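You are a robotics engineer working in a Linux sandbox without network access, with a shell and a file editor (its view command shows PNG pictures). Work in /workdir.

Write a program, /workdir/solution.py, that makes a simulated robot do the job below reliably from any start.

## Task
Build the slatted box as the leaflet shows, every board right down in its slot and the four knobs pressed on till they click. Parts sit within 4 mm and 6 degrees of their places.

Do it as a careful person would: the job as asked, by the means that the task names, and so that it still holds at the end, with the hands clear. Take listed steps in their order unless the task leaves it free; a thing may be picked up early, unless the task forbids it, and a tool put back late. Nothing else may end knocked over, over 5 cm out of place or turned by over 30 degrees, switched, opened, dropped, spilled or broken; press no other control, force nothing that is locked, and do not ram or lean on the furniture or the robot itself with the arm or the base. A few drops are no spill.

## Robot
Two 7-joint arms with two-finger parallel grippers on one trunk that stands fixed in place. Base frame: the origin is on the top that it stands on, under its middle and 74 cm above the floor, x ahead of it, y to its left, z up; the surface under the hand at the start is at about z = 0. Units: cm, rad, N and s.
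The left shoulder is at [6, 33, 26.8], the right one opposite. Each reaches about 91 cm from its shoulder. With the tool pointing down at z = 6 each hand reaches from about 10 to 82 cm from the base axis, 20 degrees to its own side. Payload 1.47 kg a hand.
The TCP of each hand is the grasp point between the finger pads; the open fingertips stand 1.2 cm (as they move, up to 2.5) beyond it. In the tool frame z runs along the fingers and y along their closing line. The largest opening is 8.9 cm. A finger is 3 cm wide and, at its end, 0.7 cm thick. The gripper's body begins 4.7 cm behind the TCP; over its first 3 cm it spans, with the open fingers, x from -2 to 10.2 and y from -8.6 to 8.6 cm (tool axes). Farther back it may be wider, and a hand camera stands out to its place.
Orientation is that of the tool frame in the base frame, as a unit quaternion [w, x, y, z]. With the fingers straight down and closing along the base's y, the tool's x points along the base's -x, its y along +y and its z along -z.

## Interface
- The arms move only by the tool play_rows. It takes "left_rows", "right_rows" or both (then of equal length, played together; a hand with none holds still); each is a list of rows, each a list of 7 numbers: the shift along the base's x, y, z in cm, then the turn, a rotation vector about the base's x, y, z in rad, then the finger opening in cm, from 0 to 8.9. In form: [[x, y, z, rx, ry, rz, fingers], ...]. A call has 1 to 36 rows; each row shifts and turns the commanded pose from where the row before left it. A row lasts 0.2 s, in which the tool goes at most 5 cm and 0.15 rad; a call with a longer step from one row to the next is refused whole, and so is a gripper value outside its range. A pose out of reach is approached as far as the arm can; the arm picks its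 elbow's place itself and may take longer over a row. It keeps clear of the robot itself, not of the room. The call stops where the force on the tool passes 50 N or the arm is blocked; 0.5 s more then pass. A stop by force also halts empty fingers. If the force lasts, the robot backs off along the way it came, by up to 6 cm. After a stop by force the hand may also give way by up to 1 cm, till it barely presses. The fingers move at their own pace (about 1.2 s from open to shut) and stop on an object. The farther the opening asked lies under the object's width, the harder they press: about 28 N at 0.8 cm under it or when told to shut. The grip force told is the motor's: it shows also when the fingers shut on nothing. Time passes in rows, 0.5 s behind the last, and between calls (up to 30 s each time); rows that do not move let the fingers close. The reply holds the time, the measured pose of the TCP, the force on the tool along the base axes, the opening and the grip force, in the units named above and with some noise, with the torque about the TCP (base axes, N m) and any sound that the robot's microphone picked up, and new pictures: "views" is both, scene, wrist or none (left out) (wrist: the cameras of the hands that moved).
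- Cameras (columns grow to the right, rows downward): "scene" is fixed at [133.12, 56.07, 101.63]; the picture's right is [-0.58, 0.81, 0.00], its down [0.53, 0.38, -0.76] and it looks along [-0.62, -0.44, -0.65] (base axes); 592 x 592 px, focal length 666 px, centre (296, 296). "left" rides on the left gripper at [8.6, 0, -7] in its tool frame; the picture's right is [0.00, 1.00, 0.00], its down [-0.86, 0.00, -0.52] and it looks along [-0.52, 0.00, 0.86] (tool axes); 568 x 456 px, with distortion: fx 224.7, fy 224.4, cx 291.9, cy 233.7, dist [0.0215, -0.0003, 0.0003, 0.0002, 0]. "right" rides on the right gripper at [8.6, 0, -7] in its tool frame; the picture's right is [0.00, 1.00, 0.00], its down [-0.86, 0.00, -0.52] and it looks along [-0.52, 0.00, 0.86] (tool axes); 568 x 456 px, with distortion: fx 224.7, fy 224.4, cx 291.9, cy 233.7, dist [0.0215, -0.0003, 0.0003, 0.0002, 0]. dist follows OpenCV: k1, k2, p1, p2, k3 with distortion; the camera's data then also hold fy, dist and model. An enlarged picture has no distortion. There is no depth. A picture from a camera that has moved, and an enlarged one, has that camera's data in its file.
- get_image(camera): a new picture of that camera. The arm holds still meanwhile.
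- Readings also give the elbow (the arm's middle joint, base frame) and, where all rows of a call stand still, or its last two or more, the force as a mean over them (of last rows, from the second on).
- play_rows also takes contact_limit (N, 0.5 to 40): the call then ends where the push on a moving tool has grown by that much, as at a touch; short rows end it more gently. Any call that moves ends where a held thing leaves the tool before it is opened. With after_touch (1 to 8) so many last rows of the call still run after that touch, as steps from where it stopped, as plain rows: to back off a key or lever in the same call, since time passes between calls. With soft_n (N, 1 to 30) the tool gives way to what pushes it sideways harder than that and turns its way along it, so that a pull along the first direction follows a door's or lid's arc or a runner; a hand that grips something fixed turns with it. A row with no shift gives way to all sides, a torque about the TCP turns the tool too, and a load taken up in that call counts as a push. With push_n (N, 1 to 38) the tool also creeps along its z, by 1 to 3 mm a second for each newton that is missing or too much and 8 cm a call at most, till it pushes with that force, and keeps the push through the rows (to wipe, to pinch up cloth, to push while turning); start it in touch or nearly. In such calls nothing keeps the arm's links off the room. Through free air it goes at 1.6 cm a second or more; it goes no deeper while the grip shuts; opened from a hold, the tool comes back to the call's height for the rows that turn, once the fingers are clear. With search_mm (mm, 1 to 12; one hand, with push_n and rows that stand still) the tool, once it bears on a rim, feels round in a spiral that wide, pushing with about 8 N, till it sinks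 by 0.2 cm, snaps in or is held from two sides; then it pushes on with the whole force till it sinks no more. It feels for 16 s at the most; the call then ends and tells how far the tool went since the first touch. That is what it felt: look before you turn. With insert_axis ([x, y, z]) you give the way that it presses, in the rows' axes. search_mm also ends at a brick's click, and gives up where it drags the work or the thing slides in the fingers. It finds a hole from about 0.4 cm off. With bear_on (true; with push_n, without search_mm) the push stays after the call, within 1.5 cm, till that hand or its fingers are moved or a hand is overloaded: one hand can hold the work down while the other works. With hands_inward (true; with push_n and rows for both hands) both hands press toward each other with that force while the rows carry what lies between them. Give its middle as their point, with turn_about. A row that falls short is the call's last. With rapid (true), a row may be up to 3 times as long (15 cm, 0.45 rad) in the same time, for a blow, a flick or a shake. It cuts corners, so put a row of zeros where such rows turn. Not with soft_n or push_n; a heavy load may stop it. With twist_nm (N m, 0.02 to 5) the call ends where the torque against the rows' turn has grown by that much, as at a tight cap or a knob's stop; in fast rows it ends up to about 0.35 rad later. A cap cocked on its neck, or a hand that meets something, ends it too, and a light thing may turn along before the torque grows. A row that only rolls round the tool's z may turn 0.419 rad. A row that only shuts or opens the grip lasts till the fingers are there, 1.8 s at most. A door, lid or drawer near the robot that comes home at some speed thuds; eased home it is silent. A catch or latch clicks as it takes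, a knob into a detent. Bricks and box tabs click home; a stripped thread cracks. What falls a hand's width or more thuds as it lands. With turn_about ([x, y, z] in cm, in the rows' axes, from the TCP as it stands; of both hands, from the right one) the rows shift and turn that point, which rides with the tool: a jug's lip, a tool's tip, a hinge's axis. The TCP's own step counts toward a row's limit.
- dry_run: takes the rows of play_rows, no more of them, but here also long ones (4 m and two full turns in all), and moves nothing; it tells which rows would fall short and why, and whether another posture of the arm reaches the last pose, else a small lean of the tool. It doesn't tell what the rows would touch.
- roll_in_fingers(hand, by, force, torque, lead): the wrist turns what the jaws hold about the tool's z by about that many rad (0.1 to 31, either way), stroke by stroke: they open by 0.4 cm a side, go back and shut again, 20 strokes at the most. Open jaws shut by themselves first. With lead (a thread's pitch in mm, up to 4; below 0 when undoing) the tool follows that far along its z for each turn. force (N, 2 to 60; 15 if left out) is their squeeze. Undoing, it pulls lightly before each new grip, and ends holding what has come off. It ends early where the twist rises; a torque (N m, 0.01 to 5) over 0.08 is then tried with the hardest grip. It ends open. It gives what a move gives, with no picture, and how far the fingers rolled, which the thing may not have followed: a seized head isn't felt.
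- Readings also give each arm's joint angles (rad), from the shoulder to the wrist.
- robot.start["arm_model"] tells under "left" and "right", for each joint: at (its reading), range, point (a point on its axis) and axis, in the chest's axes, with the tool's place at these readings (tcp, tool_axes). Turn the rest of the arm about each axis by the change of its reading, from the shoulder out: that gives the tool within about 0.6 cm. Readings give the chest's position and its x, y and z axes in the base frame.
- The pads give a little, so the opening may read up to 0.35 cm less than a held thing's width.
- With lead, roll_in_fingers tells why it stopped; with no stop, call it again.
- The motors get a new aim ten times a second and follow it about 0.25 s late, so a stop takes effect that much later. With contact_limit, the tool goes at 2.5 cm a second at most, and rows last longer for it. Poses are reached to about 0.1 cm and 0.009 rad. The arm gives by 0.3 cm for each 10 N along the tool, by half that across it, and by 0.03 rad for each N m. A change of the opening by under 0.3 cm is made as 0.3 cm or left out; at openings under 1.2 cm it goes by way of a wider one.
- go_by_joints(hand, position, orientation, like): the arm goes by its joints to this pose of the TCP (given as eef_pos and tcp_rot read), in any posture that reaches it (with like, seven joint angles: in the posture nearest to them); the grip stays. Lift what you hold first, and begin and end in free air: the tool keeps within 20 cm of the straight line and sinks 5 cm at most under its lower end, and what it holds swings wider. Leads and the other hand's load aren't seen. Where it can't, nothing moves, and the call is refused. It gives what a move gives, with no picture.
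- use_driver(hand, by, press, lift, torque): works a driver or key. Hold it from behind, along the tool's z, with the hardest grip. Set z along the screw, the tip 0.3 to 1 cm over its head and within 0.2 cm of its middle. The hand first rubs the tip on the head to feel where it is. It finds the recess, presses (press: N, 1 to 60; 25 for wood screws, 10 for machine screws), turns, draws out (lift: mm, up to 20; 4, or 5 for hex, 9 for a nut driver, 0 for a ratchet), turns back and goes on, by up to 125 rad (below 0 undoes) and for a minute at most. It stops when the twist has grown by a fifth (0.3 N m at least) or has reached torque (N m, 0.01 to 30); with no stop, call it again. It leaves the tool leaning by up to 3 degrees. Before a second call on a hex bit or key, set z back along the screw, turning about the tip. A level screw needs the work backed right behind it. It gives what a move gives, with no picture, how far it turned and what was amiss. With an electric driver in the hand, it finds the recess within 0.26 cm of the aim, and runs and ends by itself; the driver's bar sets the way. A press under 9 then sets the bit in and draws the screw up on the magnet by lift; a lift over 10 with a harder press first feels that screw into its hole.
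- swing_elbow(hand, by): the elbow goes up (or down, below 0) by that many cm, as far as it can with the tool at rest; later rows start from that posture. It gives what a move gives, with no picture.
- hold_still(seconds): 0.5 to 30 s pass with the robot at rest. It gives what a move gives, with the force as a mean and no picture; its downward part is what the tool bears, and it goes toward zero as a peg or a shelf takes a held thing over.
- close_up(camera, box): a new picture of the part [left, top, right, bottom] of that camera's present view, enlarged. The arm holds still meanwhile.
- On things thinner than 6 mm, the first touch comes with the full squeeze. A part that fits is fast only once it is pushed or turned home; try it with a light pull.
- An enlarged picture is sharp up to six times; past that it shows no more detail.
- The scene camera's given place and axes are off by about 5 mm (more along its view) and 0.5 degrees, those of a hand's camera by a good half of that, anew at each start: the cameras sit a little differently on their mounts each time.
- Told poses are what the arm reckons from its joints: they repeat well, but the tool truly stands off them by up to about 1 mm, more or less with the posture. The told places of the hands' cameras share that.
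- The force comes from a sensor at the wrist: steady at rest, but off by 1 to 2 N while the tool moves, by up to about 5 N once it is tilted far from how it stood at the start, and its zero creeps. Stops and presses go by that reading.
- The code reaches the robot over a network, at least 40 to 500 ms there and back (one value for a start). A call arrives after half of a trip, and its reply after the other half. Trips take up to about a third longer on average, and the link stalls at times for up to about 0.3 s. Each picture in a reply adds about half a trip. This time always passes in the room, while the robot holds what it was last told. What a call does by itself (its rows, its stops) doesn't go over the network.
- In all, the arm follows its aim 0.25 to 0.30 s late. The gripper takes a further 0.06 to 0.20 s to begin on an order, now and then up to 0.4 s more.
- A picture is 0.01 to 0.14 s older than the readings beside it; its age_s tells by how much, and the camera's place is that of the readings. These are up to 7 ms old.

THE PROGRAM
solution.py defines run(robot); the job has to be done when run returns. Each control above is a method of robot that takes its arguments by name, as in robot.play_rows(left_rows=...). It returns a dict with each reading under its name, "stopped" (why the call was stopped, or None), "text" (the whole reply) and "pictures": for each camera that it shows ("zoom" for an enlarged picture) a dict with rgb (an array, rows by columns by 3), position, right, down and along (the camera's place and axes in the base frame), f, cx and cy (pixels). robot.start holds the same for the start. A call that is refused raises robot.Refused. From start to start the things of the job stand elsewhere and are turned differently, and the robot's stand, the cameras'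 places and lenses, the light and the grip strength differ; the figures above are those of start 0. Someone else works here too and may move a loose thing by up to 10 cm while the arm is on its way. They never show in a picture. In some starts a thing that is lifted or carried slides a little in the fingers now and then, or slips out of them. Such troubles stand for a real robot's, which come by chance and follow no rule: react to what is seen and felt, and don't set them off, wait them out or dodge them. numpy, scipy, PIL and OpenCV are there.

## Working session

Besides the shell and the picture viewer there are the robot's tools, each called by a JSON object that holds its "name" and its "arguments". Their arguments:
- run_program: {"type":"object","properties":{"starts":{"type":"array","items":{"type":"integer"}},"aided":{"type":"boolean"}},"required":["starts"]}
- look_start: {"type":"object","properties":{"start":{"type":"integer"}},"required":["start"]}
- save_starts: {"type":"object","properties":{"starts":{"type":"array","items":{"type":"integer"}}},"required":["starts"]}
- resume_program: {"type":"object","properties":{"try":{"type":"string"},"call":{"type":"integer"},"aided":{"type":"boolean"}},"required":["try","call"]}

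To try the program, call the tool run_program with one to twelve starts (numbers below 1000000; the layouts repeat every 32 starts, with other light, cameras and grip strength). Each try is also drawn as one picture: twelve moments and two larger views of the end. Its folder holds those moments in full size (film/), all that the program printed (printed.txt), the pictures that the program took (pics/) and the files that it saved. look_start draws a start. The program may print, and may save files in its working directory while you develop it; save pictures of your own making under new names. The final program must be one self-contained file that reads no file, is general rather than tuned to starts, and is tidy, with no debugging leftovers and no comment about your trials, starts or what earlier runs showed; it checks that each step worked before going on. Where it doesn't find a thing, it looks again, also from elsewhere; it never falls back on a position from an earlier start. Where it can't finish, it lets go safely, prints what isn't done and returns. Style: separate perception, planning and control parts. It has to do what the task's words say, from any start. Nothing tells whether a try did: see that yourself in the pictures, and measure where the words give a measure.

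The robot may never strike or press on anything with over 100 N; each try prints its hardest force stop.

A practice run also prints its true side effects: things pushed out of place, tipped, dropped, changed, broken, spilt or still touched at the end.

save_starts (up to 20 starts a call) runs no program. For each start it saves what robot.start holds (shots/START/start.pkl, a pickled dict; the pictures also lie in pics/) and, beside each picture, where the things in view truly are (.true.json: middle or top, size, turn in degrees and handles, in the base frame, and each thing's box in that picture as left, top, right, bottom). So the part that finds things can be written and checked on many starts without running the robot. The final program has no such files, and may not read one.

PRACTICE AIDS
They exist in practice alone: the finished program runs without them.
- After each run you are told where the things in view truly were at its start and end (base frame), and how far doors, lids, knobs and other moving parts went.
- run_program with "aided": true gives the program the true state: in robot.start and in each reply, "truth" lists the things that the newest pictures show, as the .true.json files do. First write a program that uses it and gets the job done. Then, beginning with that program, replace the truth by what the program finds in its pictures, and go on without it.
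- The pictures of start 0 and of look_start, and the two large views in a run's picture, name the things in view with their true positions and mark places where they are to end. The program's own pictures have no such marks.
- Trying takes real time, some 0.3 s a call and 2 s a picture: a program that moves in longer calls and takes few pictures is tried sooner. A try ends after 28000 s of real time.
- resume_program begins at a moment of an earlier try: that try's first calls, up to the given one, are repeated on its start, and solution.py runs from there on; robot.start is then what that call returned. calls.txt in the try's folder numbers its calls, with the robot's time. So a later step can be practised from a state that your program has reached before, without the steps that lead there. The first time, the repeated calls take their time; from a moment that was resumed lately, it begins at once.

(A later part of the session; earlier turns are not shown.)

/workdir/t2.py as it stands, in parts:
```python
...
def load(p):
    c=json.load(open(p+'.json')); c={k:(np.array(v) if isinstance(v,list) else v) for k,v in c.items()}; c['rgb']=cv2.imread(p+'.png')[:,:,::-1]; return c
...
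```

```bash
cd /workdir; sed -n '121,400p' runs/008_start5/log.txt | sed 's/stopped in row \([0-9]*\) ([a-z ]*): the force on the tool changed by as much as was asked; the commanded pose now lies on the row.s line/TOUCH \1/; s/ el\[[^]]*\]//; s/ T\[[^]]*\]//' | grep -v close_up | grep -v " 1x\[.*g0.0  -> .*28 $" | cut -c1-230 | head -230
```

```text
   fit floor(3) moved [-0.03, -0.02, 0.23] rot [0.1, 0.06, -0.06] met 135/138=0.98 at [50.1, -7.59, 0.23] 89.1 ERR(own axes) [-0.08, -0.0, 0.23] yaw 0.1 tilt 0/0.1
 #74 t=176.3 l 8x[0.03, 0.06, -10.48] g0.0  -> [44.12, 3.26, 13.96] F[-0.1, 0.2, -0.4] op 2.59/28 
   fit post(1) in hand moved [-0.03, -0.01, 0.0] rot [0.03, 0.01, 0.02] met 28/29=0.96 at [44.05, 3.23, 4.53] -90.5 ERR(own axes) [0.06, -0.05, 0.18] yaw -0.5 tilt 0/0.1
   fit floor(3) moved [0.02, 0.03, 0.21] rot [0.14, 0.09, 0.05] met 73/75=0.98 at [50.07, -7.56, 0.21] 89.1 ERR(own axes) [-0.06, 0.03, 0.21] yaw 0.1 tilt 0/0.2
 #76 t=178.3 l 4x[0.01, -0.0, -1.82] g0.0  -> [44.12, 3.25, 12.12] F[0.1, 0.3, -0.1] op 2.59/28 
 #77 t=181.5 l 14x[0.0, 0.0, -2.8] g0.0 {'contact_limit': 7} -> [44.08, 3.27, 10.2] F[-0.6, 0.6, 0.9] op 2.59/28 TOUCH 13, as far along as the tool got
 #78 t=182.8 l 1x[0.0, 0.0, 0.0] g4.2  -> [44.08, 3.27, 10.19] F[0.0, 0.4, 0.1] op 4.20/0 
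 #79 t=185.4 l 10x[0.0, 0.0, 14.19] g4.2  -> [44.13, 3.3, 24.45] F[-0.1, 0.3, 0.0] op 4.20/0 
   fit floor(4) moved [-0.02, -0.04, 0.21] rot [0.02, 0.02, -0.03] met 177/180=0.98 at [50.11, -7.58, 0.21] 89.1 ERR(own axes) [-0.08, -0.01, 0.21] yaw 0.1 tilt 0/0.0
PLAN left post [54.6, 25.2, 1.1] -> [56.5, 3.0, 0.8] tilt 0 grasp [0.0, 0.0, 9.4] cost 0.1
 #81 t=189.0 l 9x[10.45, 21.9, -0.05] g4.2  -> [54.56, 25.18, 24.28] F[0.0, 0.3, 0.1] op 4.20/0 
   fit post holder(2) moved [-0.07, 0.08, 0.01] rot [0.04, -0.07, -0.05] met 71/71=1.00 at [52.01, 28.86, 0.01] -9.9
   fit post(1) moved [-0.03, 0.01, 0.03] rot [0.05, 0.13, -0.07] met 29/29=0.99 at [54.57, 25.24, 1.04] 170.0 ERR(own axes) [0.04, 0.06, -0.01] yaw 0.0 tilt 0/0.2
 #83 t=190.8 l 3x[-0.02, 0.08, 0.12] g4.2  -> [54.58, 25.26, 24.42] F[-0.2, 0.3, 0.3] op 4.20/0 
 #84 t=197.0 l 28x[-0.04, -0.0, -13.98] g4.2 {'contact_limit': 6} -> [54.55, 25.28, 10.42] F[0.0, 0.3, 0.0] op 4.20/0 
 #86 t=201.5 l 12x[0.0, 0.0, 13.96] g0.0  -> [54.53, 25.26, 24.42] F[-0.1, 0.2, -0.2] op 2.59/28 
 #87 t=204.0 l 9x[1.95, -22.23, -0.02] g0.0  -> [56.51, 3.02, 24.41] F[0.2, 0.4, -0.2] op 2.59/28 
   fit post(1) in hand moved [-0.08, 0.02, -0.1] rot [-0.17, 0.08, 0.04] met 37/37=0.99 at [56.51, 2.99, 15.11] 178.7 ERR(own axes) [0.04, 0.0, 0.16] yaw -0.3 tilt 0/0.5
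   fit floor(4) moved [0.02, 0.05, 0.15] rot [-0.06, 0.16, 0.08] met 135/136=0.99 at [50.06, -7.56, 0.15] 89.2 ERR(own axes) [-0.06, 0.04, 0.15] yaw 0.2 tilt 0/0.2
 #89 t=207.1 l 8x[-0.03, 0.08, -10.69] g0.0  -> [56.42, 3.06, 13.73] F[-0.1, 0.2, -0.2] op 2.59/28 
   fit post(1) in hand moved [-0.02, -0.01, 0.02] rot [-0.07, 0.21, 0.01] met 37/37=1.00 at [56.37, 3.03, 4.41] 179.1 ERR(own axes) [0.06, 0.06, 0.17] yaw 0.1 tilt 0/0.3
   fit floor(4) moved [0.0, 0.04, 0.16] rot [0.01, 0.17, 0.09] met 143/145=0.99 at [50.02, -7.55, 0.16] 89.3 ERR(own axes) [-0.05, 0.08, 0.16] yaw 0.3 tilt 0/0.2
 #91 t=209.4 l 4x[0.03, 0.05, -1.79] g0.0  -> [56.47, 3.17, 11.93] F[-0.1, 0.2, -0.1] op 2.59/28 
 #93 t=213.4 l 14x[0.0, 0.0, -2.8] g0.0 {'contact_limit': 7} -> [56.52, 3.09, 10.06] F[-0.3, 0.6, 0.9] op 2.59/28 TOUCH 13, as far along as the tool got
 #94 t=214.7 l 1x[0.0, 0.0, 0.0] g4.2  -> [56.52, 3.09, 10.05] F[-0.1, 0.6, 0.2] op 4.20/0 
 #95 t=217.4 l 10x[0.0, 0.0, 14.27] g4.2  -> [56.46, 3.12, 24.37] F[-0.1, 0.3, -0.1] op 4.20/0 
   fit floor(5) moved [-0.01, -0.03, 0.18] rot [-0.1, 0.11, -0.17] met 232/235=0.99 at [50.05, -7.56, 0.18] 89.1 ERR(own axes) [-0.06, 0.05, 0.18] yaw 0.1 tilt 0/0.1
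PLAN left divider [44.5, 15.0, 1.0] -> [50.0, -7.6, 0.8] tilt 0 grasp [0.0, 0.0, 8.2] cost 0.3
 #97 t=220.6 l 7x[-11.96, 11.96, -1.17] g2.6  -> [44.55, 15.06, 23.13] F[-0.2, 0.2, 0.1] op 2.59/0 
   fit board holder(4) moved [0.08, -0.01, 0.2] rot [-0.05, 0.04, -0.33] met 77/79=0.97 at [44.59, 15.03, 0.2] -0.6
   fit divider(1) moved [-0.0, 0.11, 0.01] rot [0.73, -0.0, -0.07] met 28/28=1.00 at [44.59, 15.14, 1.01] -0.7 ERR(own axes) [-0.01, -0.01, 0.21] yaw -0.7 tilt 0/0.7
 #99 t=222.3 l 3x[0.04, -0.01, 0.07] g2.6  -> [44.61, 15.05, 23.2] F[-0.1, 0.5, -0.1] op 2.59/0 
 #100 t=228.5 l 28x[-0.02, -0.0, -13.99] g2.6 {'contact_limit': 6} -> [44.64, 15.08, 9.18] F[0.2, 0.5, 0.1] op 2.59/0 
 #102 t=233.3 l 12x[0.0, 0.0, 13.99] g0.0  -> [44.61, 15.02, 23.25] F[0.2, 0.5, -0.4] op 0.67/28 
 #103 t=235.8 l 9x[5.42, -22.56, -0.05] g0.0  -> [49.95, -7.54, 23.04] F[-0.2, 0.5, -0.7] op 0.67/28 
   fit divider(1) in hand moved [0.0, 0.0, -0.13] rot [-0.12, 0.14, 0.07] met 14/14=1.00 at [50.01, -7.54, 14.97] -1.0 ERR(own axes) [0.08, -0.04, 0.17] yaw 0.0 tilt 1/0.4
   fit floor(5) moved [0.02, -0.09, 0.19] rot [-0.11, 0.04, -0.05] met 172/181=0.95 at [50.13, -7.54, 0.19] 89.1 ERR(own axes) [-0.04, -0.03, 0.19] yaw 0.1 tilt 0/0.1
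 #105 t=239.0 l 8x[0.16, 0.01, -10.48] g0.0  -> [50.16, -7.5, 12.61] F[0.1, 0.5, -0.1] op 0.67/28 
   fit divider(1) in hand moved [-0.04, 0.06, 0.06] rot [-0.02, 0.07, 0.1] met 16/16=1.00 at [50.13, -7.63, 4.48] -1.0 ERR(own axes) [0.03, -0.09, 0.28] yaw 0.0 tilt 0/0.5
   fit floor(5) moved [-0.03, 0.04, 0.17] rot [0.05, -0.0, -0.01] met 145/150=0.97 at [50.09, -7.57, 0.17] 89.1 ERR(own axes) [-0.07, 0.0, 0.17] yaw 0.1 tilt 0/0.0
 #107 t=241.3 l 4x[-0.02, -0.01, -1.8] g0.0  -> [50.12, -7.49, 10.79] F[0.1, 0.4, -0.1] op 0.67/28 
 #108 t=244.6 l 14x[0.0, 0.0, -2.8] g0.0 {'contact_limit': 7} -> [50.16, -7.55, 8.96] F[0.1, 0.5, 0.7] op 0.67/28 TOUCH 13, as far along as the tool got
 #109 t=245.8 l 1x[0.0, 0.0, 0.0] g2.6  -> [50.16, -7.55, 8.95] F[0.1, 0.4, 0.1] op 2.59/0 
 #110 t=248.5 l 10x[0.0, 0.0, 14.23] g2.6  -> [50.14, -7.5, 23.24] F[0.1, 0.3, 0.0] op 2.59/0 
   fit floor(6) moved [0.01, -0.03, 0.17] rot [-0.07, 0.04, 0.0] met 236/246=0.96 at [50.13, -7.56, 0.17] 89.1 ERR(own axes) [-0.06, -0.03, 0.17] yaw 0.1 tilt 0/0.1
PLAN right end board [44.5, 10.7, 1.0] -> [49.9, -18.5, 2.0] tilt 0 grasp [0.0, 0.0, 8.2] cost 0.3
 #112 t=254.5 l 20x[-14.14, 57.5, 8.76] g2.6  -> [36.03, 50.08, 31.98] F[0.1, 0.5, 0.1] op 2.59/0 
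 #113 t=259.2 r 20x[8.58, 60.82, -8.81] g2.6  -> [44.56, 10.77, 23.25] F[0.1, 0.6, 0.3] op 2.57/0 
   fit board holder(3) moved [0.02, 0.07, 0.18] rot [-0.05, 0.02, 0.19] met 71/72=0.99 at [44.61, 15.1, 0.18] -0.4
   fit end board(1) moved [0.01, 0.0, 0.01] rot [0.03, -0.01, -0.03] met 24/24=1.00 at [44.59, 10.8, 1.0] -0.4 ERR(own axes) [0.09, 0.01, 0.2] yaw -0.4 tilt 0/0.0
 #115 t=260.8 r 3x[0.03, 0.04, -0.05] g2.6  -> [44.59, 10.85, 23.25] F[0.2, 0.3, 0.2] op 2.57/0 
 #116 t=267.3 r 29x[0.0, -0.04, -14.05] g2.6 {'contact_limit': 6} -> [44.59, 10.76, 9.3] F[0.1, 0.4, 0.4] op 2.57/0 
 #118 t=272.0 r 12x[0.0, 0.0, 14.0] g0.0  -> [44.64, 10.77, 23.32] F[0.3, 0.5, -0.4] op 0.67/28 
 #119 t=274.9 r 11x[5.29, -29.3, -0.12] g0.0  -> [49.83, -18.6, 23.14] F[0.2, 0.4, 0.1] op 0.67/28 
   fit end board(1) in hand moved [0.0, -0.06, 0.03] rot [-0.05, 0.22, -0.01] met 15/15=0.99 at [49.9, -18.56, 14.91] -0.6 ERR(own axes) [0.06, -0.05, 0.21] yaw 0.4 tilt 0/0.5
   fit floor(6) moved [0.07, 0.01, 0.12] rot [0.11, 0.18, 0.32] met 195/207=0.94 at [50.12, -7.49, 0.12] 89.4 ERR(own axes) [0.02, -0.02, 0.12] yaw 0.4 tilt 0/0.2
 #121 t=277.1 r 4x[0.19, 0.1, -2.85] g0.0  -> [50.01, -18.48, 20.34] F[0.1, 0.2, -0.2] op 0.67/28 
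 #122 t=283.8 r 31x[0.0, 0.0, -11.0] g0.0 {'contact_limit': 7} -> [50.14, -18.41, 10.31] F[0.2, 0.2, 0.8] op 0.67/28 TOUCH 30, as far along as the tool got
 #123 t=285.0 r 1x[0.0, 0.0, 0.0] g2.6  -> [50.0, -18.44, 10.3] F[0.3, 0.4, 0.3] op 2.59/0 
 #124 t=287.5 r 9x[0.0, 0.0, 13.05] g2.6  -> [50.02, -18.43, 23.37] F[0.2, 0.3, 0.0] op 2.59/0 
   fit floor(7) moved [-0.02, -0.01, 0.12] rot [0.1, 0.15, 0.02] met 246/257=0.96 at [50.13, -7.51, 0.12] 89.4 ERR(own axes) [-0.0, -0.03, 0.12] yaw 0.4 tilt 0/0.2
PLAN left end board [44.6, 19.4, 1.0] -> [50.2, 3.5, 1.9] tilt 0 grasp [0.0, 0.0, 8.2] cost 0.1
 #126 t=291.9 r 13x[-14.02, -31.57, 8.63] g2.6  -> [36.0, -50.02, 31.94] F[0.3, 0.4, 0.0] op 2.59/0 
 #127 t=294.9 l 12x[8.61, -30.67, -8.78] g2.6  -> [44.66, 19.35, 23.21] F[0.0, 0.4, 0.2] op 2.59/0 
   fit board holder(2) moved [-0.09, -0.05, 0.07] rot [-0.09, -0.01, -0.33] met 65/67=0.97 at [44.52, 15.06, 0.07] -0.7
   fit end board(1) moved [0.03, -0.0, 0.01] rot [-0.02, -0.01, 0.03] met 24/24=1.00 at [44.61, 19.35, 0.87] -0.7 ERR(own axes) [0.01, -0.04, 0.07] yaw 0.3 tilt 0/0.1
 #129 t=296.6 l 3x[-0.06, 0.02, -0.01] g2.6  -> [44.66, 19.37, 23.2] F[0.1, 0.4, 0.3] op 2.59/0 
 #130 t=303.0 l 29x[-0.06, -0.0, -14.13] g2.6 {'contact_limit': 6} -> [44.61, 19.41, 8.96] F[0.0, 0.2, 0.3] op 2.59/0 
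 #131 t=304.5 l 1x[0.0, 0.0, 0.0] g0.0  -> [44.6, 19.42, 8.94] F[-0.2, 0.3, 0.3] op 0.65/27 
 #132 t=307.5 l 12x[0.0, 0.0, 14.13] g0.0  -> [44.64, 19.42, 23.07] F[-0.1, 0.4, -0.1] op 0.65/27 
 #133 t=309.6 l 7x[5.62, -15.92, 0.13] g0.0  -> [50.26, 3.46, 23.16] F[0.2, 0.3, -0.2] op 0.65/27 
   fit end board(1) in hand moved [0.01, 0.04, -0.24] rot [-0.04, 0.12, 0.11] met 14/15=0.98 at [50.32, 3.42, 15.2] -0.6 ERR(own axes) [-0.01, -0.08, 0.2] yaw -0.6 tilt 0/0.4
   fit floor(7) moved [-0.07, 0.03, 0.23] rot [-0.08, 0.04, -0.33] met 176/184=0.95 at [50.1, -7.58, 0.23] 89.1 ERR(own axes) [-0.08, 0.0, 0.23] yaw 0.1 tilt 0/0.1
 #135 t=312.1 l 5x[-0.01, -0.01, -3.08] g0.0  -> [50.24, 3.5, 20.06] F[0.2, 0.2, 0.0] op 0.65/27 
 #136 t=318.7 l 31x[0.0, 0.0, -11.0] g0.0 {'contact_limit': 7} -> [50.28, 3.43, 9.95] F[0.0, 0.4, 0.8] op 0.65/27 TOUCH 30, as far along as the tool got
 #137 t=320.0 l 1x[0.0, 0.0, 0.0] g2.6  -> [50.18, 3.49, 9.96] F[0.0, 0.2, 0.3] op 2.59/0 
 #138 t=322.5 l 9x[0.0, 0.0, 12.98] g2.6  -> [50.26, 3.47, 22.92] F[0.3, 0.2, 0.0] op 2.59/0 
   fit floor(8) moved [0.01, 0.01, 0.22] rot [-0.0, 0.04, 0.01] met 246/257=0.96 at [50.09, -7.56, 0.22] 89.1 ERR(own axes) [-0.06, 0.01, 0.22] yaw 0.1 tilt 0/0.0
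PLAN right green slat [56.0, -39.4, 0.4] -> [56.6, -7.7, 2.0] tilt 0 grasp [3.2, 0.0, 4.8] cost 0.9
 #140 t=330.7 l 17x[-14.26, 46.53, 9.08] g2.6  -> [35.97, 50.06, 32.06] F[0.0, 0.4, 0.2] op 2.59/0 
 #141 t=334.2 r 14x[20.16, 7.39, -12.19] g2.4  -> [56.2, -42.52, 19.68] F[0.1, 0.7, 0.0] op 2.28/0 
   fit slat holder(5) moved [-0.29, -0.13, 0.21] rot [0.0, 0.13, -0.07] met 165/169=0.98 at [58.24, -39.61, 0.21] 92.7
   fit green slat(1) moved [0.01, -0.0, 0.01] rot [0.05, 0.01, 0.02] met 47/47=1.00 at [56.14, -39.72, 0.72] -87.3 ERR(own axes) [0.11, 0.03, 0.22] yaw -0.3 tilt 0/0.1
 #143 t=336.1 r 3x[0.08, -0.38, 0.08] g2.4  -> [56.22, -42.95, 19.8] F[0.2, 0.4, 0.1] op 2.28/0 
 #144 t=342.5 r 29x[0.06, 0.05, -14.32] g2.4 {'contact_limit': 6} -> [56.29, -43.01, 5.58] F[0.1, 0.4, 0.5] op 2.28/0 
 #145 t=343.4 r 1x[-0.01, 0.11, -0.1] g2.4  -> [56.26, -42.86, 5.48] F[0.1, 0.4, 0.2] op 2.28/0 
 #147 t=347.9 r 12x[0.0, 0.0, 14.28] g0.0  -> [56.28, -42.84, 19.82] F[0.1, 0.3, -0.2] op 0.67/28 
 #148 t=353.8 r 26x[0.34, 38.38, -0.07] g0.0  -> [56.55, -4.35, 19.78] F[0.4, 0.4, 0.3] op 0.67/28 
   fit green slat(1) in hand moved [0.07, -0.04, -0.07] rot [-0.04, 0.18, -0.02] met 26/28=0.93 at [56.43, -7.47, 15.09] 88.9 ERR(own axes) [0.13, -0.03, 0.29] yaw -0.1 tilt 0/0.3
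   fit floor(8) moved [0.12, -0.03, 0.18] rot [-0.04, -0.07, 0.27] met 187/195=0.96 at [50.12, -7.44, 0.18] 89.3 ERR(own axes) [0.06, -0.02, 0.18] yaw 0.3 tilt 0/0.1
 #150 t=356.3 r 5x[0.12, -0.04, -3.0] g0.0  -> [56.62, -4.38, 16.8] F[0.4, 0.4, 0.1] op 0.67/28 
 #151 t=362.9 r 31x[0.0, 0.0, -11.0] g0.0 {'contact_limit': 7} -> [56.7, -4.31, 6.78] F[0.0, 0.2, 1.3] op 0.67/27 TOUCH 30, as far along as the tool got
 #152 t=364.1 r 1x[0.0, 0.0, 0.0] g2.4  -> [56.58, -4.42, 6.77] F[0.3, 0.4, 0.5] op 2.40/0 
 #153 t=366.6 r 9x[0.0, 0.0, 13.01] g2.4  -> [56.6, -4.38, 19.79] F[0.4, 0.5, 0.3] op 2.40/0 
   fit floor(9) moved [0.01, 0.02, 0.18] rot [-0.04, -0.05, 0.02] met 268/283=0.94 at [50.1, -7.43, 0.18] 89.4 ERR(own axes) [0.07, 0.0, 0.18] yaw 0.4 tilt 0/0.1
PLAN right green slat [64.5, -39.3, 0.7] -> [43.6, -7.4, 2.0] tilt 0 grasp [3.2, 0.0, 4.8] cost 0.9
 #155 t=375.3 r 26x[8.08, -38.12, -0.03] g2.4  -> [64.61, -42.44, 19.74] F[0.2, 0.5, 0.5] op 2.40/0 
   fit slat holder(4) moved [0.05, 0.0, 0.16] rot [-0.0, 0.14, 0.01] met 134/138=0.97 at [58.23, -39.56, 0.16] 92.7
   fit green slat(1) moved [0.03, 0.01, 0.01] rot [0.08, 0.03, -0.0] met 47/47=1.00 at [64.54, -39.29, 0.67] -87.3 ERR(own axes) [0.09, 0.03, 0.17] yaw -0.3 tilt 0/0.1
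 #157 t=377.1 r 3x[0.07, -0.04, 0.02] g2.4  -> [64.68, -42.44, 19.81] F[0.3, 0.5, 0.5] op 2.40/0 
 #158 t=383.5 r 29x[0.0, -0.04, -14.39] g2.4 {'contact_limit': 6} -> [64.71, -42.4, 5.32] F[0.3, 0.6, 0.5] op 2.40/0 
 #159 t=384.4 r 1x[-0.03, -0.08, 0.1] g2.4  -> [64.66, -42.5, 5.47] F[0.2, 0.7, 0.5] op 2.40/0 
 #161 t=387.6 r 12x[0.0, 0.0, 14.33] g0.0  -> [64.63, -42.51, 11.55] F[0.4, 0.8, 0.4] op 0.00/22 stopped in row 6 (right hand): the held thing left the tool; the commanded pose is now the measured one
 #162 t=393.5 r 26x[-20.98, 38.35, 8.2] g0.0  -> [43.61, -4.25, 19.84] F[0.2, 0.6, 0.5] op 0.00/23 
   fit green slat(1) in hand moved [-0.0, 0.0, 0.0] rot [-0.0, -0.0, 0.0] met 0/14=0.00 at [43.59, -7.46, 15.09] 89.4 ERR(own axes) [-0.02, 12.96, 13.35] yaw 0.4 tilt 0/0.3
   fit floor(9) moved [-0.0, -0.04, 0.18] rot [-0.16, -0.03, -0.01] met 195/213=0.92 at [50.14, -7.43, 0.18] 89.4 ERR(own axes) [0.07, -0.04, 0.18] yaw 0.4 tilt 0/0.2
 #164 t=396.0 r 5x[0.07, 0.09, -3.02] g0.0  -> [43.66, -4.23, 16.73] F[0.4, 0.7, 0.7] op 0.00/22 
 #165 t=396.9 r 1x[0.02, 0.07, 0.09] g0.0  -> [43.73, -4.14, 16.84] F[0.3, 0.8, 0.5] op 0.00/22 
 #166 t=397.8 r 1x[-0.05, -0.02, -0.02] g0.0  -> [43.73, -4.15, 16.84] F[0.3, 0.7, 0.4] op 0.00/23 
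 #167 t=398.6 r 1x[-0.05, -0.01, -0.02] g0.0  -> [43.58, -4.14, 16.74] F[0.1, 0.5, 0.4] op 0.00/22 
 #168 t=399.5 r 1x[0.1, -0.02, 0.08] g0.0  -> [43.74, -4.16, 16.87] F[0.4, 0.7, 0.3] op 0.00/22 
 #169 t=400.4 r 1x[-0.06, -0.0, -0.05] g0.0  -> [43.73, -4.13, 16.85] F[0.4, 0.6, 0.5] op 0.00/22 
 #170 t=407.2 r 31x[0.0, 0.0, -11.0] g0.0 {'contact_limit': 7} -> [43.69, -4.2, 5.79] F[0.4, 0.6, 0.6] op 0.00/22 
 #171 t=408.5 r 1x[0.0, 0.0, 0.0] g2.4  -> [43.69, -4.2, 5.78] F[0.3, 0.7, 0.6] op 2.40/0 
 #172 t=411.0 r 9x[0.0, 0.0, 13.03] g2.4  -> [43.7, -4.17, 18.88] F[0.4, 0.7, 0.6] op 2.40/0 
   fit floor(10) moved [-0.01, 0.05, 0.19] rot [-0.07, -0.03, 0.03] met 247/305=0.81 at [50.1, -7.44, 0.19] 89.4 ERR(own axes) [0.06, 0.01, 0.19] yaw 0.4 tilt 0/0.1
PLAN right cream slat [51.9, -39.9, 0.7] -> [56.6, -7.5, 6.6] tilt 0 grasp [3.2, 0.0, 4.8] cost 0.9
 #174 t=422.8 r 26x[8.39, -38.87, 0.88] g2.4  -> [52.19, -42.99, 19.87] F[0.4, 0.6, 0.4] op 2.40/0 
   fit slat holder(3) moved [-0.0, 0.02, 0.12] rot [-0.0, 0.22, -0.0] met 107/129=0.83 at [58.21, -39.56, 0.12] 92.7
   fit cream slat(1) moved [0.05, 0.01, 0.01] rot [0.15, 0.02, -0.02] met 45/47=0.96 at [51.93, -39.91, 0.63] -87.3 ERR(own axes) [0.1, 0.02, 0.13] yaw -0.3 tilt 0/0.3
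 #176 t=424.5 r 3x[-0.12, -0.1, -0.11] g2.4  -> [52.11, -43.03, 19.77] F[0.3, 0.4, 0.5] op 2.40/0 
 #177 t=431.0 r 29x[-0.04, -0.06, -14.38] g2.4 {'contact_limit': 6} -> [52.09, -43.0, 5.24] F[0.3, 0.6, 0.4] op 2.40/0 
 #178 t=431.8 r 1x[-0.02, -0.09, 0.15] g2.4  -> [52.02, -43.15, 5.4] F[0.3, 0.7, 0.4] op 2.40/0 
 #180 t=436.4 r 12x[0.0, 0.0, 14.37] g0.0  -> [52.02, -43.13, 19.77] F[0.3, 0.6, -0.1] op 0.67/28 
 #181 t=442.3 r 26x[4.58, 38.82, -0.02] g0.0  -> [56.54, -4.34, 19.79] F[0.1, 0.9, 0.1] op 0.67/28 
   fit cream slat(1) in hand moved [0.01, -0.04, -0.33] rot [-0.06, -0.05, -0.08] met 22/26=0.87 at [56.48, -7.54, 15.38] 89.7 ERR(own axes) [0.16, 0.02, 0.38] yaw -0.3 tilt 0/0.1
   fit floor(10) moved [-0.03, 0.06, 0.15] rot [0.22, 0.01, -0.02] met 170/218=0.78 at [50.03, -7.46, 0.15] 89.4 ERR(own axes) [0.04, 0.07, 0.15] yaw 0.4 tilt 0/0.2
 #183 t=444.9 r 5x[0.09, 0.0, -3.35] g0.0  -> [56.55, -4.33, 16.35] F[0.2, 0.7, 0.1] op 0.67/28 
 #189 t=454.0 r 22x[0.0, 0.0, -6.2] g0.0 {'contact_limit': 7} -> [56.69, -4.23, 11.28] F[-0.1, 0.9, 1.3] op 0.67/28 TOUCH 21, as far along as the tool got
 #190 t=455.3 r 1x[0.0, 0.0, 0.0] g2.4  -> [56.63, -4.34, 11.27] F[0.1, 0.6, 0.6] op 2.40/0 
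 #191 t=457.3 r 7x[0.0, 0.0, 8.47] g2.4  -> [56.57, -4.28, 19.77] F[-0.2, 0.7, 0.4] op 2.40/0 
   fit floor(11) moved [0.04, -0.04, 0.19] rot [0.08, -0.04, 0.04] met 252/301=0.84 at [50.07, -7.43, 0.19] 89.4 ERR(own axes) [0.07, 0.03, 0.19] yaw 0.4 tilt 0/0.1
PLAN right cream slat [60.3, -39.5, 0.6] -> [43.6, -7.4, 6.6] tilt 0 grasp [3.2, 0.0, 4.8] cost 0.9
 #193 t=466.6 r 26x[3.89, -38.36, -0.01] g2.4  -> [60.6, -42.57, 19.73] F[0.0, 1.0, 0.4] op 2.40/0 
   fit slat holder(2) moved [0.03, 0.03, 0.11] rot [0.05, 0.16, 0.1] met 93/97=0.96 at [58.18, -39.54, 0.11] 92.8
   fit cream slat(1) moved [0.07, -0.03, -0.0] rot [-0.34, -0.02, 0.0] met 46/47=0.98 at [60.26, -39.5, 0.61] -87.2 ERR(own axes) [0.09, -0.03, 0.11] yaw -0.2 tilt 0/0.4
 #195 t=468.2 r 3x[-0.15, -0.11, 0.03] g2.4  -> [60.42, -42.62, 19.72] F[0.0, 0.7, 0.7] op 2.40/0 
 #196 t=474.7 r 29x[0.03, -0.06, -14.35] g2.4 {'contact_limit': 6} -> [60.4, -42.66, 5.5] F[0.2, 0.6, 0.7] op 2.40/0 
 #198 t=479.2 r 12x[0.0, 0.0, 14.39] g0.0  -> [60.41, -42.69, 19.94] F[0.0, 0.7, 0.1] op 0.67/28 
 #199 t=485.1 r 26x[-16.77, 38.52, -0.19] g0.0  -> [43.64, -4.1, 19.69] F[0.2, 0.9, 0.1] op 0.67/28 
   fit cream slat(1) in hand moved [0.14, -0.06, -0.05] rot [-0.02, 0.87, -0.09] met 27/29=0.92 at [43.57, -7.07, 14.94] 89.8 ERR(own axes) [0.19, 0.03, 0.43] yaw -0.2 tilt 3/1.0
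   fit floor(11) moved [0.01, -0.01, 0.21] rot [-0.01, -0.02, 0.02] met 211/227=0.93 at [50.09, -7.41, 0.21] 89.4 ERR(own axes) [0.08, 0.01, 0.21] yaw 0.4 tilt 0/0.0
 #201 t=487.7 r 4x[0.05, -0.2, -2.88] g0.0  -> [43.72, -4.4, 16.79] F[0.0, 0.8, 0.3] op 0.67/28 
 #207 t=497.0 r 22x[0.0, 0.0, -6.2] g0.0 {'contact_limit': 7} -> [43.62, -4.33, 10.62] F[0.1, 1.1, 0.4] op 0.67/28 
 #208 t=498.3 r 1x[0.0, 0.0, 0.0] g2.4  -> [43.63, -4.33, 10.6] F[0.0, 0.9, 0.6] op 2.40/0 
 #209 t=500.4 r 7x[0.0, 0.0, 8.39] g2.4  -> [43.65, -4.3, 19.03] F[0.0, 0.9, 0.4] op 2.40/0 
   fit floor(12) moved [-0.02, -0.02, 0.2] rot [-0.12, 0.01, -0.07] met 296/329=0.90 at [50.1, -7.44, 0.2] 89.3 ERR(own axes) [0.06, -0.0, 0.2] yaw 0.3 tilt 0/0.1
PLAN right knob [31.7, -58.9, 0.0] -> [56.4, 3.2, 11.4] tilt 0 grasp [0.0, 0.0, 2.7] cost 0.1
 #211 t=507.2 r 20x[-11.93, -54.62, -1.33] g4.4  -> [31.65, -58.92, 17.68] F[0.0, 1.1, 0.2] op 4.39/0 
   fit knob(1) moved [0.14, 0.13, 0.03] rot [-0.0, -0.01, 0.08] met 10/10=1.00 at [31.91, -58.92, 0.03] -44.9 ERR(own axes) [0.02, -0.01, -0.02] yaw 0.0 tilt 0/0.0
 #213 t=508.7 r 3x[0.26, -0.0, 0.02] g4.4  -> [31.9, -58.89, 17.68] F[0.2, 1.0, 0.3] op 4.39/0 
 #214 t=515.4 r 30x[0.01, -0.03, -14.98] g4.4 {'contact_limit': 6} -> [31.94, -58.88, 2.72] F[0.1, 0.6, 0.5] op 4.39/0 
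 #216 t=520.1 r 13x[0.0, 0.0, 15.0] g0.0  -> [31.92, -58.89, 17.7] F[-0.1, 1.0, 0.4] op 2.88/28 
 #217 t=525.3 r 22x[24.48, 62.08, 0.0] g0.0  -> [56.5, 3.29, 17.66] F[0.2, 0.9, 0.7] op 2.88/28 
   fit knob(1) in hand moved [0.16, -0.02, -0.3] rot [0.02, 0.1, 0.0] met 8/10=0.76 at [56.64, 3.38, 15.26] 29.2 ERR(own axes) [0.07, 0.05, 0.21] yaw 0.0 tilt 0/0.3
   fit floor(12) moved [-0.05, -0.05, 0.17] rot [-0.02, -0.0, -0.06] met 103/123=0.84 at [50.15, -7.49, 0.17] 89.3 ERR(own axes) [0.01, -0.05, 0.17] yaw 0.3 tilt 0/0.0
 #219 t=527.7 r 4x[-0.15, -0.25, -2.29] g0.0  -> [56.32, 3.06, 15.43] F[0.2, 1.1, 0.4] op 2.88/28 
 #220 t=530.6 r 12x[0.0, 0.0, -2.4] g0.0 {'contact_limit': 7} -> [56.42, 3.09, 13.99] F[0.0, 0.8, 1.2] op 2.88/27 TOUCH 11, as far along as the tool got
 #221 t=534.4 r 16x[0.0, 0.0, -1.6] g0.0 {'contact_limit': 25} -> [56.53, 3.24, 13.69] F[-2.9, -1.4, 17.9] op 2.88/28 
 #222 t=536.1 r 1x[0.0, 0.0, 0.0] g4.4  -> [56.51, 3.21, 13.7] F[0.2, 0.9, 0.2] op 4.44/0 
 #223 t=537.6 r 4x[0.0, 0.0, 3.63] g4.4  -> [56.3, 3.06, 16.03] F[0.1, 0.9, 0.3] op 4.44/0 
   fit floor(13) moved [0.04, -0.04, 0.18] rot [-0.0, 0.05, 0.08] met 206/246=0.84 at [50.18, -7.45, 0.18] 89.4 ERR(own axes) [0.05, -0.08, 0.18] yaw 0.4 tilt 0/0.1
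PLAN right knob [34.6, -25.9, 0.0] -> [43.9, -18.1, 11.4] tilt 0 grasp [0.0, 0.0, 2.7] cost 0.0
 #225 t=542.5 r 13x[-21.66, -28.97, 1.67] g4.4  -> [34.56, -25.91, 17.7] F[0.3, 1.1, 0.6] op 4.44/0 
   fit knob(1) moved [-0.32, 0.15, 0.03] rot [0.0, -0.01, -0.6] met 10/10=1.00 at [34.28, -25.85, 0.03] 14.4 ERR(own axes) [-0.0, 0.05, -0.02] yaw 0.0 tilt 0/0.0
 #227 t=544.0 r 3x[-0.28, 0.06, 0.0] g4.4  -> [34.38, -25.81, 17.7] F[0.1, 1.0, 0.2] op 4.44/0 
 #228 t=550.9 r 31x[-0.1, -0.04, -15.0] g4.4 {'contact_limit': 6} -> [34.32, -25.88, 2.84] F[0.1, 0.9, 0.3] op 4.44/0 
 #230 t=555.6 r 13x[0.0, 0.0, 15.0] g0.0  -> [34.28, -25.83, 17.8] F[0.1, 0.9, 0.3] op 2.88/28 
 #231 t=557.5 r 6x[9.58, 7.76, -0.1] g0.0  -> [43.94, -17.97, 17.7] F[0.2, 1.1, 0.6] op 2.88/28 
   fit knob(1) in hand moved [0.06, -0.01, -0.07] rot [0.01, -0.02, 0.0] met 8/10=0.81 at [44.01, -17.95, 15.07] 14.5 ERR(own axes) [0.11, 0.03, 0.22] yaw 0.0 tilt 0/0.2
   fit floor(13) moved [-0.01, 0.1, 0.06] rot [-0.03, -0.02, -0.05] met 24/53=0.45 at [50.08, -7.46, 0.06] 89.3 ERR(own axes) [0.04, 0.02, 0.06] yaw 0.3 tilt 0/0.0
```

```bash
cd /workdir; cat > t11.py <<'EOF'
import pickle,numpy as np
from scipy.spatial.transform import Rotation as R
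st,C=pickle.load(open('runs/008_start5/calls.pkl','rb'))
for i in (161,220,221):
    n,kw,r=C[i-1]; print(i,[k for k in r]); print(r['text'][:900]); print()
print([t for t in C[161][2].get('truth',[]) if t['name']=='side slat'])
Q=lambda q:R.from_quat([*q[1:],q[0]])
aim={s:np.array(st[s+'_eef_pos']) for s in('left','right')}; rot={s:Q(st[s+'_tcp_rot']) for s in aim}
E=[]
for i,(n,kw,r) in enumerate(C):
    if n!='play_rows': continue
    s='left' if 'left_rows' in kw else 'right'; rows=np.array(kw[s+'_rows']); m=np.array(r[s+'_eef_pos'])
    a0=aim[s].copy(); aim[s]=aim[s]+rows[:,:3].sum(0)
    for w in rows: rot[s]=R.from_rotvec(w[3:6])*rot[s]
    if r['stopped']:
        if 'line' in r['stopped']:
            d=aim[s]-a0; d/=np.linalg.norm(d); aim[s]=a0+d*((m-a0)@d)
        else: aim[s]=m; rot[s]=Q(r[s+'_tcp_rot'])
    e=np.r_[m-aim[s],np.degrees((Q(r[s+'_tcp_rot'])*rot[s].inv()).as_rotvec())]; E.append(e)
    if i%4==0 or i>215: print(i+1,s,np.round(e,2),'stop' if r['stopped'] else '')
E=np.array(E)[:-8]; print(E.mean(0).round(3),E.std(0).round(3))
EOF
python t11.py
```

```text
161 ['stopped', 'text', 't', 'left_eef_pos', 'left_tcp_rot', 'left_wrist_force', 'left_torque', 'left_opening', 'left_finger_force', 'left_joint angles', 'left_elbow', 'right_eef_pos', 'right_tcp_rot', 'right_wrist_force', 'right_torque', 'right_opening', 'right_finger_force', 'right_joint angles', 'right_elbow', "right joints allow a turn about the tool's z of", 'chest position', 'chest axes', 'stopped in row 6 (right hand)', 'truth', 'pictures']
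t: 387.6
left_eef_pos: [35.99, 50.0, 32.05]
left_tcp_rot: [0.0, 1.0, -0.001, 0.0]
left_wrist_force: [0.0, 0.1, 0.4]
left_torque: [-0.03, -0.01, -0.01]
left_opening: 2.59
left_finger_force: 0.1
left_joint angles: [0.138, -0.538, -0.501, 2.204, -0.251, 1.424, -0.267]
left_elbow: [-4.62, 37.01, 54.3]
right_eef_pos: [64.63, -42.51, 11.55]
right_tcp_rot: [0.002, 0.722, -0.692, 0.002]
right_wrist_force: [0.4, 0.8, 0.4]
right_torque: [-0.13, 0.05, -0.01]
right_opening: 0.0
right_finger_force: 22.5
right_joint angles: [0.017, 0.536, -0.213, 1.653, 0.127, 0.965, 1.288]
right_elbow: [25.4, -33.8, 49.39]
right joints allow a turn about the tool's z of: [2.269, -4.887]
chest position: [-0.01, -0.0, 26.81]
chest axes: [[1.0, 0.0, 0.0], [0.0, 1.0, 0.0], [0.0, 0.0, 1.0]]
stopped in row 6 (right hand): the held thing left the tool; the commanded pose is now the measured one

220 ['stopped', 'text', 't', 'left_eef_pos', 'left_tcp_rot', 'left_wrist_force', 'left_torque', 'left_opening', 'left_finger_force', 'left_joint angles', 'left_elbow', 'right_eef_pos', 'right_tcp_rot', 'right_wrist_force', 'right_torque', 'right_opening', 'right_finger_force', 'right_joint angles', 'right_elbow', "right joints allow a turn about the tool's z of", 'chest position', 'chest axes', 'stopped in row 11 (right hand)', 'truth', 'pictures']
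t: 530.6
left_eef_pos: [35.99, 49.99, 32.05]
left_tcp_rot: [0.0, 1.0, -0.001, 0.0]
left_wrist_force: [0.0, 0.4, 0.1]
left_torque: [-0.07, -0.01, -0.01]
left_opening: 2.59
left_finger_force: 0.0
left_joint angles: [0.136, -0.538, -0.501, 2.204, -0.251, 1.424, -0.267]
left_elbow: [-4.62, 37.01, 54.3]
right_eef_pos: [56.42, 3.09, 13.99]
right_tcp_rot: [0.001, 0.967, 0.253, 0.001]
right_wrist_force: [0.0, 0.8, 1.2]
right_torque: [-0.13, 0.0, 0.0]
right_opening: 2.88
right_finger_force: 27.4
right_joint angles: [0.304, 0.628, 0.424, 1.478, -0.279, 1.094, 0.274]
right_elbow: [25.48, -24.59, 47.71]
right joints allow a turn about the tool's z of: [2.967, -3.665]
chest position: [-0.01, -0.0, 26.81]
chest axes: [[1.0, 0.0, 0.0], [0.0, 1.0, 0.0], [0.0, 0.0, 1.0]]
stopped in row 11 (right hand): the force on the tool changed by as much as was asked; the commanded pose now lies on the row's line, a

221 ['stopped', 'text', 't', 'left_eef_pos', 'left_tcp_rot', 'left_wrist_force', 'left_torque', 'left_opening', 'left_finger_force', 'left_joint angles', 'left_elbow', 'right_eef_pos', 'right_tcp_rot', 'right_wrist_force', 'right_torque', 'right_opening', 'right_finger_force', 'right_joint angles', 'right_elbow', "right joints allow a turn about the tool's z of", 'chest position', 'chest axes', 'truth', 'pictures']
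t: 534.4
left_eef_pos: [35.98, 49.99, 32.06]
left_tcp_rot: [0.0, 1.0, -0.001, 0.0]
left_wrist_force: [0.0, 0.4, 0.3]
left_torque: [-0.07, 0.0, -0.01]
left_opening: 2.59
left_finger_force: 0.1
left_joint angles: [0.136, -0.538, -0.501, 2.204, -0.251, 1.424, -0.267]
left_elbow: [-4.62, 37.01, 54.3]
right_eef_pos: [56.53, 3.24, 13.69]
right_tcp_rot: [-0.002, 0.967, 0.253, 0.007]
right_wrist_force: [-2.9, -1.4, 17.9]
right_torque: [-0.13, 0.14, 0.01]
right_opening: 2.88
right_finger_force: 28.1
right_joint angles: [0.304, 0.628, 0.424, 1.489, -0.281, 1.072, 0.276]
right_elbow: [25.48, -24.59, 47.71]
right joints allow a turn about the tool's z of: [3.142, -3.665]
chest position: [-0.02, -0.0, 26.81]
chest axes: [[1.0, 0.0, 0.0003], [0.0, 1.0, 0.0], [-0.0003, 0.0, 1.0]]

[{'name': 'side slat', 'centre': [56.6, -7.6, 4.1], 'size': [20.0, 0.7, 4.6], 'yaw': -91.0, 'tilt': 0, 'foot_top_z': [1.8, 6.4]}, {'name': 'side slat', 'centre': [64.6, -39.7, 2.8], 'size': [20.0, 0.7, 4.6], 'yaw': 93.0, 'tilt': 0, 'foot_top_z': [0.5, 5.1]}, {'name': 'side slat', 'centre': [60.3, -39.4, 2.8], 'size': [20.0, 0.7, 4.6], 'yaw': 93.0, 'tilt': 0, 'foot_top_z': [0.5, 5.1]}, {'name': 'side slat', 'centre': [51.9, -39.8, 2.8], 'size': [20.0, 0.7, 4.6], 'yaw': 93.0, 'tilt': 0, 'foot_top_z': [0.5, 5.1]}]
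1 left [-0.09  0.03  0.11 -0.23  0.07  0.11] 
5 left [-0.14  0.02  0.14 -0.11 -0.04 -0.1 ] 
13 left [-0.04 -0.01  0.15  0.15  0.02  0.01] 
17 left [ 0.04 -0.04  0.2  -0.03  0.14 -0.07] 
21 left [ 0.06 -0.09  0.14 -0.29 -0.15  0.22] 
25 left [ 0.04 -0.19  0.16 -0.04 -0.02  0.16] 
33 left [ 0.12 -0.03  0.   -0.03 -0.17  0.03] stop
37 left [-0.02 -0.13  0.09 -0.07 -0.35  0.19] 
41 left [-0.01 -0.12  0.06 -0.17  0.    0.23] 
45 left [ 0.12 -0.12  0.19 -0.26  0.04  0.09] 
49 left [ 0.17 -0.14  0.12  0.14 -0.14  0.03] 
53 left [ 0.12 -0.08  0.17  0.01 -0.31  0.25] 
57 left [ 0.07 -0.1  -0.07 -0.04 -0.04 -0.05] 
61 left [ 0.08 -0.19  0.03 -0.   -0.18 -0.05] 
65 left [-0.   -0.27 -0.03  0.29  0.02 -0.08] 
77 left [-0.02 -0.28  0.    0.17 -0.17  0.14] stop
81 left [ 0.01 -0.26 -0.06 -0.14 -0.28  0.11] 
85 left [ 0.07 -0.23 -0.04  0.34 -0.07  0.28] 
89 left [ 0.02 -0.3  -0.    0.13 -0.56 -0.12] 
93 left [ 0.1  -0.26  0.    0.11 -0.26 -0.03] stop
97 left [ 0.09 -0.25 -0.03 -0.18 -0.1   0.24] 
101 left [ 0.14 -0.26 -0.05  0.18  0.06  0.09] 
105 left [ 0.08 -0.24 -0.09 -0.25 -0.11  0.13] 
109 left [ 0.1  -0.27 -0.01 -0.04 -0.03 -0.  ] 
113 right [ 0.03  0.02  0.05 -0.18 -0.14 -0.29] 
117 right [ 0.03  0.01  0.19  0.08  0.08 -0.32] 
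121 right [-0.04 -0.03  0.21 -0.21  0.05  0.01] 
129 left [ 0.18 -0.2   0.04  0.11 -0.14 -0.14] 
133 left [ 0.21 -0.19 -0.12 -0.09 -0.34  0.26] 
137 left [ 0.14 -0.14  0.01 -0.44 -0.15  0.17] 
141 right [ 0.01  0.11 -0.12 -0.13  0.42 -0.2 ] 
145 right [-0.08  0.01  0.03 -0.16  0.17  0.09] 
153 right [-0.2   0.15 -0.    0.06  0.08 -0.1 ] 
157 right [-0.27  0.24  0.03  0.02  0.17 -0.36] 
161 right [0. 0. 0. 0. 0. 0.] stop
165 right [-0.01 -0.14  0.02 -0.01  0.28  0.13] 
169 right [ 0.05 -0.07  0.05 -0.03  0.02 -0.05] 
177 right [ 0.19  0.09  0.02  0.24 -0.01 -0.33] 
181 right [ 0.09  0.02  0.07  0.1  -0.01  0.18] 
185 right [ 0.03  0.02  0.07 -0.02 -0.36 -0.02] 
189 right [0.19 0.06 0.   0.19 0.09 0.26] stop
193 right [ 0.2   0.08 -0.02  0.35  0.09  0.29] 
197 right [0.14 0.15 0.08 0.16 0.04 0.14] 
201 right [ 0.16  0.09  0.04  0.41 -0.05  0.2 ] 
205 right [0.22 0.16 0.08 0.23 0.06 0.21] 
209 right [ 0.18  0.16  0.11  0.02 -0.03  0.23] 
213 right [ 0.1   0.19  0.07  0.02 -0.14  0.39] 
217 right [0.22 0.32 0.03 0.08 0.02 0.31] 
219 right [ 0.19  0.34  0.09  0.06 -0.17  0.35] 
220 right [ 0.29  0.37  0.    0.06 -0.17  0.35] stop
221 right [ 0.4   0.52  1.3   0.57 -0.75  0.35] 
222 right [ 0.38  0.49  1.31  0.54 -0.64  0.35] 
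223 right [ 0.17  0.34  0.01 -0.16 -0.23  0.35] 
225 right [0.09 0.34 0.01 0.34 0.01 0.28] 
227 right [0.19 0.38 0.01 0.09 0.21 0.21] 
228 right [ 0.23  0.36  0.15  0.23 -0.01  0.15] 
229 right [ 0.22  0.35  0.16  0.23 -0.01  0.15] 
230 right [ 0.19  0.41  0.11 -0.14  0.18  0.27] 
231 right [ 0.26  0.5   0.11 -0.06 -0.05  0.39] 
[ 0.061 -0.048  0.044 -0.001 -0.054  0.06 ] [0.106 0.167 0.127 0.181 0.184 0.196]
```

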